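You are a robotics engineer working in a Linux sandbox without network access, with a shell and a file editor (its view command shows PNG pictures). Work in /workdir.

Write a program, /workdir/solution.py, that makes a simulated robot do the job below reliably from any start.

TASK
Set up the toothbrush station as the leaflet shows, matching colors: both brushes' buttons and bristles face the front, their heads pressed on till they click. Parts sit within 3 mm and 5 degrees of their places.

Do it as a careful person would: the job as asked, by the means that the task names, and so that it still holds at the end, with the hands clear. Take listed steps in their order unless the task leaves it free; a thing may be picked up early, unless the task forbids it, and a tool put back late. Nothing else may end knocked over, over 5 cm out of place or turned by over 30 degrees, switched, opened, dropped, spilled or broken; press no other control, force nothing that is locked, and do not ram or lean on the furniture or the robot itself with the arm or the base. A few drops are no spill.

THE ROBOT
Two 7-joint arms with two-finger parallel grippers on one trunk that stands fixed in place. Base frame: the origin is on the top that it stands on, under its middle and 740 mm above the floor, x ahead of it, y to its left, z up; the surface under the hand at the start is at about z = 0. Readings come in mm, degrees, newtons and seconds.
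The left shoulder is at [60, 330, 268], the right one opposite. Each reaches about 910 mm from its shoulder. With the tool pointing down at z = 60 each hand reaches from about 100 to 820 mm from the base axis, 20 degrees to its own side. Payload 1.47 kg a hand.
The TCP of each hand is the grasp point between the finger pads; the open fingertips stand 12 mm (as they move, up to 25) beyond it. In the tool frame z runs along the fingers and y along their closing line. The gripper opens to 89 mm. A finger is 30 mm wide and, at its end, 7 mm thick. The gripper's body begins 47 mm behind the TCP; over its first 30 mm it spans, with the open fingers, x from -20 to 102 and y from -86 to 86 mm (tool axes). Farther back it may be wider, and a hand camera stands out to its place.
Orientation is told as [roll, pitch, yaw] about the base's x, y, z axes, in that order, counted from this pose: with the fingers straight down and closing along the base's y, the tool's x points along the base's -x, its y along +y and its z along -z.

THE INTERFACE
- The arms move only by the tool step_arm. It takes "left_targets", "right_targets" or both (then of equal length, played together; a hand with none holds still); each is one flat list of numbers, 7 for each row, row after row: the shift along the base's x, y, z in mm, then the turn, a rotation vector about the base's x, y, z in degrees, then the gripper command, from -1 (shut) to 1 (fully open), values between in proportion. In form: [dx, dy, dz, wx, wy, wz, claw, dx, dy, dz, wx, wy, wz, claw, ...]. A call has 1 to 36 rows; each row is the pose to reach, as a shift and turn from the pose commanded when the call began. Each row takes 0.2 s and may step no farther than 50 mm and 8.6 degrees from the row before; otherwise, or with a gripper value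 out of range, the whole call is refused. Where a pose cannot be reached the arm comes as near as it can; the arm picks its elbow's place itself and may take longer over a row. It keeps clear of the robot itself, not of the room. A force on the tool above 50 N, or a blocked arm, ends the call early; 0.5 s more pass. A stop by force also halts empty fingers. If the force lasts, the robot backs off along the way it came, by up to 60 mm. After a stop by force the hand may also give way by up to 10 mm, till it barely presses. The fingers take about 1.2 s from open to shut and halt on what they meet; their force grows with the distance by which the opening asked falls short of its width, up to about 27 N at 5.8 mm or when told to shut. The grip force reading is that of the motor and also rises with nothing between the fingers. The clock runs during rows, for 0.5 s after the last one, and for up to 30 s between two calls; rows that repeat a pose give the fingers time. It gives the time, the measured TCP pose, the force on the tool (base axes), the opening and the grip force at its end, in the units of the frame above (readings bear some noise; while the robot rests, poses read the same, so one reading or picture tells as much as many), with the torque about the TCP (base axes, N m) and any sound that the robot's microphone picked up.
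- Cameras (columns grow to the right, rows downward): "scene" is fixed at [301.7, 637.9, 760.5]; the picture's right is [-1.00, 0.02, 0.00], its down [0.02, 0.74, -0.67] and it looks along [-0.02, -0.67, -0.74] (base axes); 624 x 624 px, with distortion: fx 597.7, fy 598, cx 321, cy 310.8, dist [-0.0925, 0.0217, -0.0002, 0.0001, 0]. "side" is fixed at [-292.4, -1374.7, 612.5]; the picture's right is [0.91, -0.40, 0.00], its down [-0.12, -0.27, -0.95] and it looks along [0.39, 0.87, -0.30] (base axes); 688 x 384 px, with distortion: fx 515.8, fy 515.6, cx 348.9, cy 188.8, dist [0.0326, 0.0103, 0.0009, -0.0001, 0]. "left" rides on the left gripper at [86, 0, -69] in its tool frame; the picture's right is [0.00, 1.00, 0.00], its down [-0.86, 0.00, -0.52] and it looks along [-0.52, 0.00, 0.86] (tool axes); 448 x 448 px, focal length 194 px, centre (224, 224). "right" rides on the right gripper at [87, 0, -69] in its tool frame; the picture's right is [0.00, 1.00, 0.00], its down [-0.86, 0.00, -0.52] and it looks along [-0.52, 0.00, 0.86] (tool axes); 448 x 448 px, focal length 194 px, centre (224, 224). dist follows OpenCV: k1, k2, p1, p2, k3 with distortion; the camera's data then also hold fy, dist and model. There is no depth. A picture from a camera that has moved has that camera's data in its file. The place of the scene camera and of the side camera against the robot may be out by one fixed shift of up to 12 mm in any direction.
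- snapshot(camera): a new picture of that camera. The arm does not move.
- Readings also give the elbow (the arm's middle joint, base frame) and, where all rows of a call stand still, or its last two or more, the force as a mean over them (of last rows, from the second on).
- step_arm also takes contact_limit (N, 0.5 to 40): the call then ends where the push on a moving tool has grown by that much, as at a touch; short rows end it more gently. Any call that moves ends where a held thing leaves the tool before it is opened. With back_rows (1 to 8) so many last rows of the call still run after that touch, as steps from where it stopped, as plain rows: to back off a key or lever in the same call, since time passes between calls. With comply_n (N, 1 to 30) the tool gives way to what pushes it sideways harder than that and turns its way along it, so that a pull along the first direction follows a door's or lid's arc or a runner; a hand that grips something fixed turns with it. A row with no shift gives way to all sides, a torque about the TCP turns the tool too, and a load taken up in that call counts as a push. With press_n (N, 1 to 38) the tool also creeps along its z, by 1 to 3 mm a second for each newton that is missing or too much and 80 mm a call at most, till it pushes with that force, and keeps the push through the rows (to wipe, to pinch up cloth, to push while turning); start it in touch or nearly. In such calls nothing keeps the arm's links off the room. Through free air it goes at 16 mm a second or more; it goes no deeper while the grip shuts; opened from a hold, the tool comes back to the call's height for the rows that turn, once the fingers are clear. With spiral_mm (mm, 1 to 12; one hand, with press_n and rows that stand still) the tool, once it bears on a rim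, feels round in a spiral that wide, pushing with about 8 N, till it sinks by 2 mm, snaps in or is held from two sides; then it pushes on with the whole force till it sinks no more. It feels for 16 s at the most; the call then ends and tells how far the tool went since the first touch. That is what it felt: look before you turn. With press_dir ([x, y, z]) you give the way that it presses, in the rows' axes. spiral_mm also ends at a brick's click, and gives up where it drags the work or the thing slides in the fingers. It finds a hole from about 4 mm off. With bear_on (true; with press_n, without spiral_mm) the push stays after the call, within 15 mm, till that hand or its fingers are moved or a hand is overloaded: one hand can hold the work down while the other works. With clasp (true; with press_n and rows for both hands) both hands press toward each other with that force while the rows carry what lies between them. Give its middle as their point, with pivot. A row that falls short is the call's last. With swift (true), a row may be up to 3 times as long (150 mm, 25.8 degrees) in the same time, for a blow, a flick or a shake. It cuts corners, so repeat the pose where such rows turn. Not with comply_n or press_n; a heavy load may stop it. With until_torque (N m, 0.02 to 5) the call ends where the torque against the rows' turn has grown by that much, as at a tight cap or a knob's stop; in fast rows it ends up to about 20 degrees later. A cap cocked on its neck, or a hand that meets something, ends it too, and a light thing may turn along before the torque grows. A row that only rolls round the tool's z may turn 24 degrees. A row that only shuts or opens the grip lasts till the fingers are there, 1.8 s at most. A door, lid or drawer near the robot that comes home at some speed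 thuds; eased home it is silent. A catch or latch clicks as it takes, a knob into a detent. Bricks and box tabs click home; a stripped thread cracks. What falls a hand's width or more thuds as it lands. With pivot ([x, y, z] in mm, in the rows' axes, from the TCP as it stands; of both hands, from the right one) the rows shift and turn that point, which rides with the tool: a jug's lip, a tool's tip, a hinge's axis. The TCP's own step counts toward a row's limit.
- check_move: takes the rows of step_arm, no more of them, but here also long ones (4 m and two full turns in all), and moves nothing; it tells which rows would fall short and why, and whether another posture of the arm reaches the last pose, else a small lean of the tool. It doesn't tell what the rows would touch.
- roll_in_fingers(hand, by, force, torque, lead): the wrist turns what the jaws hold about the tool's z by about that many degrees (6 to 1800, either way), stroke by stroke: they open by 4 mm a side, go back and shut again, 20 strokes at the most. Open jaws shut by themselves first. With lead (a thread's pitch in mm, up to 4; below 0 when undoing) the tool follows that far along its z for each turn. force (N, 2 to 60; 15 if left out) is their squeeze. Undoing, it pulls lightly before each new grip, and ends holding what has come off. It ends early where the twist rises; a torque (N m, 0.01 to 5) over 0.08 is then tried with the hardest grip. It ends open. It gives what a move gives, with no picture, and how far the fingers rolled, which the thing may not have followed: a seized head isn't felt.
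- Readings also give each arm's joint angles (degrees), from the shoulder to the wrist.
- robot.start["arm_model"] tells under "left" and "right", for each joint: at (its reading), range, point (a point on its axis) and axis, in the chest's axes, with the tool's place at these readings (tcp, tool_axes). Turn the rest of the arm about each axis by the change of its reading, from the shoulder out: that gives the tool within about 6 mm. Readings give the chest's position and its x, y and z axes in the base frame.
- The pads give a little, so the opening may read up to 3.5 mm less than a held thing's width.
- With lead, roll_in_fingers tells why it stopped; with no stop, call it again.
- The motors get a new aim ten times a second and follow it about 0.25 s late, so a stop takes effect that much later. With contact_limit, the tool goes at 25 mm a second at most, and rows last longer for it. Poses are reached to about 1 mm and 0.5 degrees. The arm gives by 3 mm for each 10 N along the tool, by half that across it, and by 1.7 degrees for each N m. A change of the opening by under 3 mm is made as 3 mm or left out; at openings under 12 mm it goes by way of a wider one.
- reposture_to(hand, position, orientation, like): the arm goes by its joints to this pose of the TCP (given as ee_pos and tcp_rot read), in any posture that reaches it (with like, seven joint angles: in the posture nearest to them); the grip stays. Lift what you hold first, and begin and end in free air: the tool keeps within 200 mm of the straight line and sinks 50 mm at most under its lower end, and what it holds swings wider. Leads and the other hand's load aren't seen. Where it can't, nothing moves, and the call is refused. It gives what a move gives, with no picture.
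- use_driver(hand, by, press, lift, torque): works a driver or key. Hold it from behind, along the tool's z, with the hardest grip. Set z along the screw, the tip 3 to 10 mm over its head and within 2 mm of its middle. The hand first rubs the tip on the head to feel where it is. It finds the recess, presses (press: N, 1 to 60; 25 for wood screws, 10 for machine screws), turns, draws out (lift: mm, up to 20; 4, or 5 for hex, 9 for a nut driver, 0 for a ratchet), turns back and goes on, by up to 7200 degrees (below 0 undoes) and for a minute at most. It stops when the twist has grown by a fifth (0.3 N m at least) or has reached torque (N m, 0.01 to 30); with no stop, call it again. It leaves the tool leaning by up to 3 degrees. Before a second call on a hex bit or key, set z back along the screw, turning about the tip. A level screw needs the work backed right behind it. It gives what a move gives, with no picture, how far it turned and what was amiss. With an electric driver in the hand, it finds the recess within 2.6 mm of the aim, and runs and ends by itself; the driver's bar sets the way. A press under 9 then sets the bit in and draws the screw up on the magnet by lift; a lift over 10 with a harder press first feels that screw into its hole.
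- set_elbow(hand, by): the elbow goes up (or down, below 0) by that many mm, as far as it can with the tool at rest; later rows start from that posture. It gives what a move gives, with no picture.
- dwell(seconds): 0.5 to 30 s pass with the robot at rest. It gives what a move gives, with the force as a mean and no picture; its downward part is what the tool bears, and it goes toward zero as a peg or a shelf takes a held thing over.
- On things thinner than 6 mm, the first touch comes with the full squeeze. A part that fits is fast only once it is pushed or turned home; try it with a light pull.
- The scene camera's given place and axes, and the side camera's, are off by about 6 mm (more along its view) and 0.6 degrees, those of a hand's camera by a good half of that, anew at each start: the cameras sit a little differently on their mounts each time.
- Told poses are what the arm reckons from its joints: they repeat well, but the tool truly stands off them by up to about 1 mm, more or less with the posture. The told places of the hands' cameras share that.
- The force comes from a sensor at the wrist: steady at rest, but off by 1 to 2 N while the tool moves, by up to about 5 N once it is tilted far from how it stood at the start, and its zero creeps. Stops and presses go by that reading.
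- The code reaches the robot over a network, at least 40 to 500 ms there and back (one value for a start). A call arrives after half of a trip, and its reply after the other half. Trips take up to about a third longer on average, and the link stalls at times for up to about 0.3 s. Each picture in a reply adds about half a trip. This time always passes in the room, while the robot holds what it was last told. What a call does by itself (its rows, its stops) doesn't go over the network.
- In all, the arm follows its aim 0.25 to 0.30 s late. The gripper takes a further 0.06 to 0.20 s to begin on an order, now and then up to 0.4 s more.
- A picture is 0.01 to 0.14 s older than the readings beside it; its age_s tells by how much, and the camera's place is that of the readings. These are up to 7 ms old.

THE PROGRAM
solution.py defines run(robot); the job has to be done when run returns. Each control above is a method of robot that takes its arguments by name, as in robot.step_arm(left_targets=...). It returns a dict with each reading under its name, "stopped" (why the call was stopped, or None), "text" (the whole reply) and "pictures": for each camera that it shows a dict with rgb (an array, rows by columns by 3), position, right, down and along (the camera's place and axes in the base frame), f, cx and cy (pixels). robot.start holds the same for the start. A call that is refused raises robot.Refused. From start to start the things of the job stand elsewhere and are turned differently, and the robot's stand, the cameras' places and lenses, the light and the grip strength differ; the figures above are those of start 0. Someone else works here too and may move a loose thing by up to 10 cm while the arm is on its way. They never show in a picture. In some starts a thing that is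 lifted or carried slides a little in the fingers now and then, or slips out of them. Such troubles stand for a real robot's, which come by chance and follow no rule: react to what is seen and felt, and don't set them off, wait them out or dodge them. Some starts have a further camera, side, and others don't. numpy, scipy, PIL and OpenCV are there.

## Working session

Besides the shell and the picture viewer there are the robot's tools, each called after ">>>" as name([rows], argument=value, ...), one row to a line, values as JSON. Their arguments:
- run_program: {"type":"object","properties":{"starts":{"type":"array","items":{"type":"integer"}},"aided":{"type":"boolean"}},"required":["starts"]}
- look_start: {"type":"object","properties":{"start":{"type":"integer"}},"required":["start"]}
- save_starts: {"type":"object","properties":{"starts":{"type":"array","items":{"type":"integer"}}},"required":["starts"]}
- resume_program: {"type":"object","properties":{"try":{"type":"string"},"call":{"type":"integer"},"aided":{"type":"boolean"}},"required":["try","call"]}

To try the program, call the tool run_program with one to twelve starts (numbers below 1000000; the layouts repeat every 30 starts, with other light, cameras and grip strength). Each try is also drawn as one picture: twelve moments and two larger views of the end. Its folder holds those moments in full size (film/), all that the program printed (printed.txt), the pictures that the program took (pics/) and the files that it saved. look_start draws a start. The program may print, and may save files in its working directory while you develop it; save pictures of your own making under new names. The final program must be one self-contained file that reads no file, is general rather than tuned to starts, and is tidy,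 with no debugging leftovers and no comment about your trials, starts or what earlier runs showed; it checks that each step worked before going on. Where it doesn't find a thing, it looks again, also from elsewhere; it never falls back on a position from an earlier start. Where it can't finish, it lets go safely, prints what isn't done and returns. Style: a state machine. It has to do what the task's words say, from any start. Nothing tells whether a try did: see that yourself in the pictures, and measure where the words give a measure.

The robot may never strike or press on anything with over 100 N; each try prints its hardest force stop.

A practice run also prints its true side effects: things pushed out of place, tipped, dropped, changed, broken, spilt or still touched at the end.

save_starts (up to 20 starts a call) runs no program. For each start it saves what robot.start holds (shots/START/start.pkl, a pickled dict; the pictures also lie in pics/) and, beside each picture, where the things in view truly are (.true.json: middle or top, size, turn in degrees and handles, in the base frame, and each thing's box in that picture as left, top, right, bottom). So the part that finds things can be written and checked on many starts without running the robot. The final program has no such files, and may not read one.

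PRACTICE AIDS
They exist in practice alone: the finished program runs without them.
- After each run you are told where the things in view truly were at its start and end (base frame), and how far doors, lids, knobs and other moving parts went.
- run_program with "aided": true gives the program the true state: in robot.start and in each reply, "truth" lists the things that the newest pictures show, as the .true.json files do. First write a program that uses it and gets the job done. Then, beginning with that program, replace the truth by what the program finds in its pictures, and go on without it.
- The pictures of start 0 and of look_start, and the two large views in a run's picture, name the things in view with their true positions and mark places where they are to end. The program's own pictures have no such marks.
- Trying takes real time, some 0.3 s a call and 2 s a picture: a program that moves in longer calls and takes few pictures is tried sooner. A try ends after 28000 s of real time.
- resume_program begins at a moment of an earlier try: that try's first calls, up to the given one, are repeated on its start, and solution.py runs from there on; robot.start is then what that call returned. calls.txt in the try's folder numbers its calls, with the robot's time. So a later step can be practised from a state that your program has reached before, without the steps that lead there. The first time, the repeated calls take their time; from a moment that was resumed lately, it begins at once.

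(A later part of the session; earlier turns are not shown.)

>>> run_program(starts=[1030,1031,1032,1033,1034,1035,1036,1037,1038,1039], aided=false)

```text
start 1030: the program ran to its end; ended at 385 s after 201 calls; force stops 0; side effects: none; picture: runs/040_start1030/film.png
truly, at the start (base frame, mm): blue toothbrush handle middle [378.0, 290.0, 91.0], turned -70.0 degrees; pink toothbrush handle middle [378.0, 210.0, 91.0], turned -115.0 degrees; green brush head middle [306.0, -180.0, 48.0], turned -90.0 degrees; yellow brush head middle [226.0, -180.0, 48.0], turned -90.0 degrees; brush head cover middle [371.0, -292.0, 64.0], turned -21.0 degrees; upturned gargle cup middle [198.0, 338.0, 48.0], turned 38.0 degrees; sand timer middle [311.0, 193.0, 48.0], turned -152.0 degrees; drip drawer middle [139.0, 170.0, 17.0], turned 60.0 degrees; blue brush head middle [226.0, -249.0, 48.0], turned -110.0 degrees; pink brush head middle [306.0, -251.0, 48.0], turned -65.0 degrees; toothbrush station base middle [348.0, 20.0, 34.0], turned -90.0 degrees; toothbrush board middle [308.0, 20.0, 11.0], turned -90.0 degrees; toothbrush station leaflet middle [590.0, 0.0, 133.0], turned -90.0 degrees
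truly, at the end (base frame, mm): blue toothbrush handle middle [330.0, 50.0, 117.0], turned -90.0 degrees; pink toothbrush handle middle [329.0, -10.0, 117.0], turned -91.0 degrees; green brush head middle [346.0, -60.0, 82.0], turned -90.0 degrees; yellow brush head middle [345.0, -84.0, 82.0], turned -90.0 degrees; brush head cover middle [347.0, -72.0, 90.0], turned -6.0 degrees; upturned gargle cup middle [348.0, 112.0, 75.0], turned 27.0 degrees; sand timer middle [378.0, 20.0, 75.0], turned 151.0 degrees; drip drawer middle [321.0, 19.0, 22.0], turned -90.0 degrees; blue brush head middle [328.0, 50.0, 220.0], turned -90.0 degrees; pink brush head middle [327.0, -9.0, 220.0], turned -90.0 degrees; blue guest towel middle [299.0, -502.0, 22.0], its own corners [[375.0, -600.0, 3.0], [279.0, -536.0, 3.0], [167.0, -539.0, 34.0], [352.0, -354.0, 12.0]], 30% lying open; lavender guest soap middle [367.0, 480.0, 19.0], turned -86.0 degrees; lavender guest soap middle [433.0, 480.0, 19.0], turned -93.0 degrees; bamboo drain grid middle [400.0, 578.0, 19.0], turned -2.0 degrees; china soap dish middle [525.0, 530.0, 18.0], turned -90.0 degrees; soap board middle [513.0, 530.0, 4.0], turned -90.0 degrees
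The toothbrush station is set up.

start 1031: the program ran to its end; ended at 354 s after 197 calls; force stops 0; side effects: none; picture: runs/040_start1031/film.png
truly, at the start (base frame, mm): blue toothbrush handle middle [428.0, 340.0, 91.0], turned -70.0 degrees; pink toothbrush handle middle [428.0, 260.0, 91.0], turned -115.0 degrees; green brush head middle [356.0, -130.0, 48.0], turned -90.0 degrees; yellow brush head middle [276.0, -130.0, 48.0], turned -90.0 degrees; brush head cover middle [457.0, -147.0, 64.0], turned 16.0 degrees; upturned gargle cup middle [311.0, 389.0, 48.0], turned 78.0 degrees; sand timer middle [496.0, 131.0, 49.0], turned -74.0 degrees; drip drawer middle [187.0, 247.0, 16.0], turned -17.0 degrees; blue brush head middle [276.0, -199.0, 48.0], turned -110.0 degrees; pink brush head middle [356.0, -201.0, 48.0], turned -65.0 degrees; toothbrush station base middle [398.0, 70.0, 34.0], turned -90.0 degrees; toothbrush board middle [358.0, 70.0, 11.0], turned -90.0 degrees; toothbrush station leaflet middle [647.0, 60.0, 133.0], turned -88.0 degrees; lavender guest soap middle [417.0, 530.0, 19.0], turned -86.0 degrees; lavender guest soap middle [483.0, 530.0, 19.0], turned -93.0 degrees; blue guest towel middle [348.0, -452.0, 22.0], its own corners [[424.0, -550.0, 3.0], [329.0, -487.0, 3.0], [216.0, -489.0, 34.0], [402.0, -305.0, 13.0]], 30% lying open
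truly, at the end (base frame, mm): blue toothbrush handle middle [380.0, 100.0, 117.0], turned -90.0 degrees; pink toothbrush handle middle [380.0, 40.0, 117.0], turned -89.0 degrees; green brush head middle [396.0, -10.0, 82.0], turned -90.0 degrees; yellow brush head middle [396.0, -34.0, 82.0], turned -90.0 degrees; brush head cover middle [398.0, -22.0, 90.0], turned 16.0 degrees; upturned gargle cup middle [398.0, 162.0, 75.0], turned 69.0 degrees; sand timer middle [430.0, 70.0, 75.0], turned -74.0 degrees; drip drawer middle [372.0, 70.0, 22.0], turned -90.0 degrees; blue brush head middle [378.0, 101.0, 220.0], turned -90.0 degrees; pink brush head middle [378.0, 40.0, 220.0], turned -90.0 degrees; blue guest towel middle [348.0, -452.0, 22.0], its own corners [[424.0, -550.0, 3.0], [329.0, -487.0, 3.0], [217.0, -489.0, 35.0], [402.0, -304.0, 12.0]], 30% lying open; lavender guest soap middle [417.0, 530.0, 19.0], turned -86.0 degrees; lavender guest soap middle [483.0, 530.0, 19.0], turned -93.0 degrees; bamboo drain grid middle [450.0, 628.0, 19.0], turned -2.0 degrees
The toothbrush station is set up.

start 1032: the program ran to its end; ended at 352 s after 197 calls; force stops 0; side effects: none; picture: runs/040_start1032/film.png
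truly, at the start (base frame, mm): blue toothbrush handle middle [428.0, 340.0, 91.0], turned -70.0 degrees; pink toothbrush handle middle [428.0, 260.0, 91.0], turned -115.0 degrees; green brush head middle [356.0, -130.0, 48.0], turned -90.0 degrees; yellow brush head middle [276.0, -130.0, 48.0], turned -90.0 degrees; brush head cover middle [469.0, -172.0, 64.0], turned -19.0 degrees; upturned gargle cup middle [244.0, 342.0, 48.0], turned -39.0 degrees; sand timer middle [460.0, 20.0, 49.0], turned 142.0 degrees; drip drawer middle [190.0, 229.0, 17.0], turned -76.0 degrees; blue brush head middle [276.0, -199.0, 48.0], turned -110.0 degrees; pink brush head middle [356.0, -201.0, 48.0], turned -65.0 degrees; toothbrush station base middle [398.0, 70.0, 34.0], turned -90.0 degrees; blue guest towel middle [349.0, -452.0, 22.0], its own corners [[425.0, -549.0, 3.0], [329.0, -486.0, 3.0], [217.0, -489.0, 35.0], [402.0, -305.0, 13.0]], 30% lying open; toothbrush board middle [358.0, 70.0, 11.0], turned -90.0 degrees; toothbrush station leaflet middle [634.0, 66.0, 133.0], turned -91.0 degrees; bamboo towel tray middle [628.0, -430.0, 14.0], turned -90.0 degrees
truly, at the end (base frame, mm): blue toothbrush handle middle [380.0, 100.0, 117.0], turned -89.0 degrees; pink toothbrush handle middle [380.0, 40.0, 117.0], turned -89.0 degrees; green brush head middle [396.0, -9.0, 82.0], turned -90.0 degrees; yellow brush head middle [397.0, -34.0, 82.0], turned -89.0 degrees; brush head cover middle [399.0, -21.0, 90.0], turned -19.0 degrees; upturned gargle cup middle [399.0, 162.0, 75.0], turned -54.0 degrees; sand timer middle [429.0, 70.0, 75.0], turned 141.0 degrees; drip drawer middle [372.0, 70.0, 22.0], turned -90.0 degrees; blue brush head middle [378.0, 100.0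, 220.0], turned -90.0 degrees; pink brush head middle [378.0, 40.0, 220.0], turned -90.0 degrees; blue guest towel middle [349.0, -452.0, 22.0], its own corners [[425.0, -549.0, 3.0], [329.0, -486.0, 3.0], [217.0, -489.0, 35.0], [402.0, -304.0, 13.0]], 31% lying open; lavender guest soap middle [417.0, 530.0, 19.0], turned -86.0 degrees; lavender guest soap middle [483.0, 530.0, 19.0], turned -93.0 degrees; bamboo drain grid middle [450.0, 628.0, 19.0], turned -2.0 degrees
The toothbrush station is set up.

start 1033: the program ran to its end; ended at 333 s after 191 calls; force stops 0; side effects: none; picture: runs/040_start1033/film.png
truly, at the start (base frame, mm): blue toothbrush handle middle [428.0, 340.0, 91.0], turned -70.0 degrees; pink toothbrush handle middle [428.0, 260.0, 91.0], turned -115.0 degrees; green brush head middle [356.0, -130.0, 48.0], turned -90.0 degrees; yellow brush head middle [276.0, -130.0, 48.0], turned -90.0 degrees; brush head cover middle [450.0, -143.0, 64.0], turned -56.0 degrees; upturned gargle cup middle [297.0, 433.0, 48.0], turned -86.0 degrees; sand timer middle [334.0, 305.0, 48.0], turned 152.0 degrees; drip drawer middle [228.0, 233.0, 18.0], turned -109.0 degrees; blue brush head middle [276.0, -199.0, 48.0], turned -110.0 degrees; pink brush head middle [356.0, -201.0, 48.0], turned -65.0 degrees; toothbrush station base middle [398.0, 70.0, 34.0], turned -90.0 degrees; toothbrush board middle [358.0, 70.0, 11.0], turned -90.0 degrees; toothbrush station leaflet middle [644.0, 54.0, 133.0], turned -88.0 degrees
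truly, at the end (base frame, mm): blue toothbrush handle middle [380.0, 100.0, 117.0], turned -92.0 degrees; pink toothbrush handle middle [380.0, 41.0, 117.0], turned -91.0 degrees; green brush head middle [395.0, -10.0, 82.0], turned -90.0 degrees; yellow brush head middle [395.0, -34.0, 82.0], turned -90.0 degrees; brush head cover middle [397.0, -21.0, 90.0], turned -56.0 degrees; upturned gargle cup middle [398.0, 163.0, 75.0], turned -116.0 degrees; sand timer middle [429.0, 70.0, 75.0], turned 136.0 degrees; drip drawer middle [371.0, 70.0, 22.0], turned -90.0 degrees; blue brush head middle [378.0, 100.0, 220.0], turned -90.0 degrees; pink brush head middle [378.0, 41.0, 220.0], turned -90.0 degrees; blue guest towel middle [348.0, -452.0, 22.0], its own corners [[424.0, -550.0, 3.0], [329.0, -487.0, 3.0], [216.0, -489.0, 35.0], [402.0, -304.0, 12.0]], 30% lying open; lavender guest soap middle [417.0, 530.0, 19.0], turned -86.0 degrees; lavender guest soap middle [483.0, 530.0, 19.0], turned -93.0 degrees; bamboo drain grid middle [450.0, 628.0, 19.0], turned -2.0 degrees
The toothbrush station is set up.

start 1034: the program ran to its end; ended at 395 s after 241 calls; force stops 0; side effects: none; picture: runs/040_start1034/film.png
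truly, at the start (base frame, mm): blue toothbrush handle middle [428.0, 240.0, 91.0], turned -70.0 degrees; pink toothbrush handle middle [428.0, 160.0, 91.0], turned -115.0 degrees; green brush head middle [356.0, -230.0, 48.0], turned -90.0 degrees; yellow brush head middle [276.0, -230.0, 48.0], turned -90.0 degrees; brush head cover middle [412.0, -348.0, 64.0], turned -32.0 degrees; upturned gargle cup middle [227.0, 337.0, 48.0], turned -125.0 degrees; sand timer middle [491.0, -11.0, 49.0], turned 63.0 degrees; drip drawer middle [166.0, 174.0, 15.0], turned -47.0 degrees; blue brush head middle [276.0, -299.0, 48.0], turned -110.0 degrees; pink brush head middle [356.0, -301.0, 48.0], turned -65.0 degrees; toothbrush station base middle [398.0, -30.0, 34.0], turned -90.0 degrees; toothbrush station leaflet middle [642.0, -126.0, 133.0], turned -88.0 degrees; toothbrush board middle [358.0, -30.0, 11.0], turned -90.0 degrees; blue guest towel middle [349.0, -552.0, 22.0], its own corners [[425.0, -649.0, 3.0], [329.0, -586.0, 3.0], [216.0, -589.0, 34.0], [402.0, -405.0, 13.0]], 30% lying open
truly, at the end (base frame, mm): blue toothbrush handle middle [380.0, 1.0, 117.0], turned -89.0 degrees; pink toothbrush handle middle [380.0, -59.0, 117.0], turned -90.0 degrees; green brush head middle [396.0, -110.0, 82.0], turned -90.0 degrees; yellow brush head middle [396.0, -133.0, 82.0], turned -91.0 degrees; brush head cover middle [398.0, -121.0, 90.0], turned -17.0 degrees; upturned gargle cup middle [399.0, 62.0, 75.0], turned -139.0 degrees; sand timer middle [429.0, -30.0, 75.0], turned 63.0 degrees; drip drawer middle [371.0, -30.0, 22.0], turned -90.0 degrees; blue brush head middle [378.0, 1.0, 220.0], turned -90.0 degrees; pink brush head middle [378.0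, -59.0, 220.0], turned -90.0 degrees; blue guest towel middle [349.0, -552.0, 22.0], its own corners [[425.0, -649.0, 3.0], [329.0, -586.0, 3.0], [217.0, -589.0, 34.0], [402.0, -404.0, 12.0]], 30% lying open; lavender guest soap middle [417.0, 430.0, 19.0], turned -86.0 degrees; bamboo drain grid middle [450.0, 528.0, 19.0], turned -2.0 degrees; lavender guest soap middle [483.0, 430.0, 19.0], turned -93.0 degrees; china soap dish middle [575.0, 480.0, 18.0], turned -90.0 degrees; soap board middle [563.0, 480.0, 4.0], turned -90.0 degrees
The toothbrush station is set up.

start 1035: the program ran to its end; ended at 369 s after 212 calls; force stops 0; side effects: none; picture: runs/040_start1035/film.png
truly, at the start (base frame, mm): blue toothbrush handle middle [378.0, 290.0, 91.0], turned -70.0 degrees; pink toothbrush handle middle [378.0, 210.0, 91.0], turned -115.0 degrees; green brush head middle [306.0, -180.0, 48.0], turned -90.0 degrees; yellow brush head middle [226.0, -180.0, 48.0], turned -90.0 degrees; brush head cover middle [461.0, -261.0, 64.0], turned -20.0 degrees; upturned gargle cup middle [176.0, 308.0, 48.0], turned 16.0 degrees; sand timer middle [431.0, 303.0, 48.0], turned -11.0 degrees; drip drawer middle [182.0, 158.0, 18.0], turned -38.0 degrees; blue brush head middle [226.0, -249.0, 48.0], turned -110.0 degrees; pink brush head middle [306.0, -251.0, 48.0], turned -65.0 degrees; toothbrush station base middle [348.0, 20.0, 34.0], turned -90.0 degrees; toothbrush board middle [308.0, 20.0, 11.0], turned -90.0 degrees; toothbrush station leaflet middle [591.0, 23.0, 133.0], turned -92.0 degrees; blue guest towel middle [299.0, -502.0, 22.0], its own corners [[375.0, -600.0, 3.0], [279.0, -536.0, 3.0], [167.0, -539.0, 34.0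], [353.0, -356.0, 13.0]], 30% lying open; lavender guest soap middle [367.0, 480.0, 19.0], turned -86.0 degrees; lavender guest soap middle [433.0, 480.0, 19.0], turned -93.0 degrees
truly, at the end (base frame, mm): blue toothbrush handle middle [330.0, 51.0, 117.0], turned -90.0 degrees; pink toothbrush handle middle [330.0, -10.0, 117.0], turned -89.0 degrees; green brush head middle [346.0, -60.0, 82.0], turned -90.0 degrees; yellow brush head middle [346.0, -83.0, 82.0], turned -90.0 degrees; brush head cover middle [348.0, -71.0, 90.0], turned -5.0 degrees; upturned gargle cup middle [349.0, 112.0, 75.0], turned -135.0 degrees; sand timer middle [379.0, 21.0, 75.0], turned -71.0 degrees; drip drawer middle [321.0, 20.0, 22.0], turned -90.0 degrees; blue brush head middle [328.0, 51.0, 220.0], turned -91.0 degrees; pink brush head middle [328.0, -10.0, 220.0], turned -90.0 degrees; blue guest towel middle [299.0, -502.0, 22.0], its own corners [[375.0, -600.0, 3.0], [279.0, -536.0, 3.0], [167.0, -539.0, 34.0], [352.0, -354.0, 12.0]], 30% lying open; lavender guest soap middle [367.0, 480.0, 19.0], turned -86.0 degrees; lavender guest soap middle [433.0, 480.0, 19.0], turned -93.0 degrees; bamboo drain grid middle [400.0, 578.0, 19.0], turned -2.0 degrees; china soap dish middle [525.0, 530.0, 18.0], turned -90.0 degrees; soap board middle [513.0, 530.0, 4.0], turned -90.0 degrees
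The toothbrush station is set up.

start 1036: the program ran to its end; ended at 327 s after 193 calls; force stops 0; side effects: none; picture: runs/040_start1036/film.png
truly, at the start (base frame, mm): blue toothbrush handle middle [428.0, 190.0, 91.0], turned -70.0 degrees; pink toothbrush handle middle [428.0, 110.0, 91.0], turned -115.0 degrees; green brush head middle [356.0, -280.0, 48.0], turned -90.0 degrees; yellow brush head middle [276.0, -280.0, 48.0], turned -90.0 degrees; brush head cover middle [443.0, -274.0, 64.0], turned -29.0 degrees; upturned gargle cup middle [223.0, 265.0, 48.0], turned 69.0 degrees; sand timer middle [347.0, 181.0, 48.0], turned -165.0 degrees; drip drawer middle [171.0, 123.0, 15.0], turned -95.0 degrees; blue brush head middle [276.0, -349.0, 48.0], turned -110.0 degrees; pink brush head middle [356.0, -351.0, 48.0], turned -65.0 degrees; toothbrush station leaflet middle [647.0, -110.0, 133.0], turned -89.0 degrees; toothbrush station base middle [398.0, -80.0, 34.0], turned -90.0 degrees; toothbrush board middle [358.0, -80.0, 11.0], turned -90.0 degrees; blue guest towel middle [349.0, -602.0, 22.0], its own corners [[425.0, -699.0, 3.0], [329.0, -636.0, 3.0], [217.0, -639.0, 34.0], [402.0, -455.0, 13.0]], 30% lying open
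truly, at the end (base frame, mm): blue toothbrush handle middle [380.0, -49.0, 117.0], turned -90.0 degrees; pink toothbrush handle middle [379.0, -109.0, 117.0], turned -90.0 degrees; green brush head middle [396.0, -160.0, 82.0], turned -90.0 degrees; yellow brush head middle [396.0, -183.0, 82.0], turned -91.0 degrees; brush head cover middle [398.0, -171.0, 90.0], turned -14.0 degrees; upturned gargle cup middle [399.0, 12.0, 75.0], turned 69.0 degrees; sand timer middle [428.0, -79.0, 75.0], turned -165.0 degrees; drip drawer middle [372.0, -80.0, 22.0], turned -90.0 degrees; blue brush head middle [378.0, -49.0, 220.0], turned -91.0 degrees; pink brush head middle [377.0, -109.0, 220.0], turned -90.0 degrees; bamboo drain grid middle [450.0, 478.0, 19.0], turned -2.0 degrees; blue guest towel middle [349.0, -602.0, 22.0], its own corners [[425.0, -699.0, 3.0], [329.0, -636.0, 3.0], [217.0, -639.0, 35.0], [402.0, -454.0, 12.0]], 30% lying open; lavender guest soap middle [417.0, 380.0, 19.0], turned -86.0 degrees; lavender guest soap middle [483.0, 380.0, 19.0], turned -93.0 degrees; china soap dish middle [575.0, 430.0, 18.0], turned -90.0 degrees; soap board middle [563.0, 430.0, 4.0], turned -90.0 degrees
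The toothbrush station is set up.

start 1037: the program ran to its end; ended at 349 s after 194 calls; force stops 0; side effects: none; picture: runs/040_start1037/film.png
truly, at the start (base frame, mm): blue toothbrush handle middle [378.0, 290.0, 91.0], turned -70.0 degrees; pink toothbrush handle middle [378.0, 210.0, 91.0], turned -115.0 degrees; green brush head middle [306.0, -180.0, 48.0], turned -90.0 degrees; yellow brush head middle [226.0, -180.0, 48.0], turned -90.0 degrees; brush head cover middle [357.0, -283.0, 64.0], turned 46.0 degrees; upturned gargle cup middle [161.0, 284.0, 48.0], turned -99.0 degrees; sand timer middle [415.0, 91.0, 49.0], turned 34.0 degrees; drip drawer middle [202.0, 185.0, 18.0], turned -90.0 degrees; blue brush head middle [226.0, -249.0, 48.0], turned -110.0 degrees; pink brush head middle [306.0, -251.0, 48.0], turned -65.0 degrees; bamboo towel tray middle [578.0, -480.0, 14.0], turned -90.0 degrees; toothbrush station base middle [348.0, 20.0, 34.0], turned -90.0 degrees; toothbrush station leaflet middle [583.0, 21.0, 133.0], turned -91.0 degrees; toothbrush board middle [308.0, 20.0, 11.0], turned -90.0 degrees; blue guest towel middle [298.0, -502.0, 22.0], its own corners [[374.0, -600.0, 3.0], [279.0, -537.0, 3.0], [166.0, -539.0, 34.0], [352.0, -356.0, 13.0]], 30% lying open
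truly, at the end (base frame, mm): blue toothbrush handle middle [330.0, 51.0, 117.0], turned -90.0 degrees; pink toothbrush handle middle [330.0, -9.0, 117.0], turned -90.0 degrees; green brush head middle [346.0, -60.0, 82.0], turned -90.0 degrees; yellow brush head middle [346.0, -84.0, 82.0], turned -90.0 degrees; brush head cover middle [349.0, -71.0, 90.0], turned 61.0 degrees; upturned gargle cup middle [349.0, 112.0, 75.0], turned 111.0 degrees; sand timer middle [379.0, 20.0, 75.0], turned 34.0 degrees; drip drawer middle [321.0, 20.0, 22.0], turned -90.0 degrees; blue brush head middle [328.0, 51.0, 220.0], turned -90.0 degrees; pink brush head middle [328.0, -10.0, 220.0], turned -90.0 degrees; blue guest towel middle [298.0, -502.0, 22.0], its own corners [[374.0, -600.0, 3.0], [279.0, -537.0, 3.0], [166.0, -539.0, 34.0], [352.0, -354.0, 12.0]], 30% lying open; lavender guest soap middle [367.0, 480.0, 19.0], turned -86.0 degrees; lavender guest soap middle [433.0, 480.0, 19.0], turned -93.0 degrees; bamboo drain grid middle [400.0, 578.0, 19.0], turned -2.0 degrees; china soap dish middle [525.0, 530.0, 18.0], turned -90.0 degrees; soap board middle [513.0, 530.0, 4.0], turned -90.0 degrees
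The toothbrush station is set up.

start 1038: the program ran to its end; ended at 426 s after 246 calls; force stops 0; side effects: none; picture: runs/040_start1038/film.png
truly, at the start (base frame, mm): blue toothbrush handle middle [428.0, 240.0, 91.0], turned -70.0 degrees; pink toothbrush handle middle [428.0, 160.0, 91.0], turned -115.0 degrees; green brush head middle [356.0, -230.0, 48.0], turned -90.0 degrees; yellow brush head middle [276.0, -230.0, 48.0], turned -90.0 degrees; brush head cover middle [460.0, -288.0, 64.0], turned -16.0 degrees; upturned gargle cup middle [141.0, 234.0, 28.0], turned -92.0 degrees; sand timer middle [336.0, 251.0, 48.0], turned 46.0 degrees; drip drawer middle [221.0, 103.0, 18.0], turned 83.0 degrees; blue brush head middle [276.0, -299.0, 49.0], turned -110.0 degrees; pink brush head middle [356.0, -301.0, 49.0], turned -65.0 degrees; toothbrush station base middle [398.0, -30.0, 34.0], turned -90.0 degrees; toothbrush board middle [358.0, -30.0, 11.0], turned -90.0 degrees; toothbrush station leaflet middle [635.0, -69.0, 133.0], turned -89.0 degrees; blue guest towel middle [349.0, -552.0, 22.0], its own corners [[425.0, -649.0, 3.0], [329.0, -586.0, 3.0], [217.0, -589.0, 34.0], [402.0, -405.0, 13.0]], 30% lying open
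truly, at the end (base frame, mm): blue toothbrush handle middle [380.0, 1.0, 117.0], turned -90.0 degrees; pink toothbrush handle middle [380.0, -59.0, 118.0], turned -89.0 degrees; green brush head middle [396.0, -109.0, 82.0], turned -90.0 degrees; yellow brush head middle [396.0, -134.0, 82.0], turned -90.0 degrees; brush head cover middle [398.0, -122.0, 90.0], turned -1.0 degrees; upturned gargle cup middle [399.0, 62.0, 75.0], turned 105.0 degrees; sand timer middle [429.0, -30.0, 75.0], turned 45.0 degrees; drip drawer middle [371.0, -30.0, 23.0], turned -90.0 degrees; blue brush head middle [378.0, 1.0, 220.0], turned -90.0 degrees; pink brush head middle [378.0, -59.0, 220.0], turned -91.0 degrees; blue guest towel middle [349.0, -552.0, 22.0], its own corners [[425.0, -649.0, 3.0], [329.0, -586.0, 3.0], [217.0, -589.0, 34.0], [402.0, -404.0, 12.0]], 30% lying open; lavender guest soap middle [417.0, 430.0, 19.0], turned -86.0 degrees; bamboo drain grid middle [450.0, 528.0, 19.0], turned -2.0 degrees; lavender guest soap middle [483.0, 430.0, 19.0], turned -93.0 degrees; china soap dish middle [575.0, 480.0, 18.0], turned -90.0 degrees; soap board middle [563.0, 480.0, 4.0], turned -90.0 degrees
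The toothbrush station is set up.

start 1039: the program ran to its end; ended at 365 s after 212 calls; force stops 0; side effects: none; picture: runs/040_start1039/film.png
truly, at the start (base frame, mm): blue toothbrush handle middle [378.0, 290.0, 91.0], turned -70.0 degrees; pink toothbrush handle middle [378.0, 210.0, 91.0], turned -115.0 degrees; green brush head middle [306.0, -180.0, 48.0], turned -90.0 degrees; yellow brush head middle [226.0, -180.0, 48.0], turned -90.0 degrees; brush head cover middle [360.0, -156.0, 64.0], turned 87.0 degrees; upturned gargle cup middle [255.0, 341.0, 48.0], turned -180.0 degrees; sand timer middle [312.0, 276.0, 48.0], turned -16.0 degrees; drip drawer middle [199.0, 192.0, 18.0], turned 172.0 degrees; blue brush head middle [226.0, -249.0, 48.0], turned -110.0 degrees; pink brush head middle [306.0, -251.0, 48.0], turned -65.0 degrees; toothbrush station base middle [348.0, 20.0, 34.0], turned -90.0 degrees; toothbrush station leaflet middle [597.0, 39.0, 133.0], turned -89.0 degrees; toothbrush board middle [308.0, 20.0, 11.0], turned -90.0 degrees; blue guest towel middle [299.0, -502.0, 22.0], its own corners [[375.0, -600.0, 3.0], [279.0, -536.0, 3.0], [167.0, -539.0, 35.0], [352.0, -355.0, 13.0]], 30% lying open; bamboo towel tray middle [578.0, -480.0, 14.0], turned -90.0 degrees
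truly, at the end (base frame, mm): blue toothbrush handle middle [330.0, 51.0, 117.0], turned -89.0 degrees; pink toothbrush handle middle [331.0, -10.0, 117.0], turned -90.0 degrees; green brush head middle [346.0, -60.0, 82.0], turned -90.0 degrees; yellow brush head middle [347.0, -84.0, 82.0], turned -90.0 degrees; brush head cover middle [349.0, -71.0, 90.0], turned 87.0 degrees; upturned gargle cup middle [348.0, 112.0, 75.0], turned 47.0 degrees; sand timer middle [380.0, 20.0, 75.0], turned -28.0 degrees; drip drawer middle [322.0, 20.0, 22.0], turned -90.0 degrees; blue brush head middle [328.0, 51.0, 220.0], turned -89.0 degrees; pink brush head middle [329.0, -9.0, 220.0], turned -90.0 degrees; blue guest towel middle [299.0, -502.0, 22.0], its own corners [[375.0, -600.0, 3.0], [279.0, -536.0, 3.0], [167.0, -539.0, 35.0], [352.0, -354.0, 12.0]], 30% lying open; lavender guest soap middle [367.0, 480.0, 19.0], turned -86.0 degrees; lavender guest soap middle [433.0, 480.0, 19.0], turned -93.0 degrees; bamboo drain grid middle [400.0, 578.0, 19.0], turned -2.0 degrees; china soap dish middle [525.0, 530.0, 18.0], turned -90.0 degrees; soap board middle [513.0, 530.0, 4.0], turned -90.0 degrees
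The toothbrush station is set up.
```

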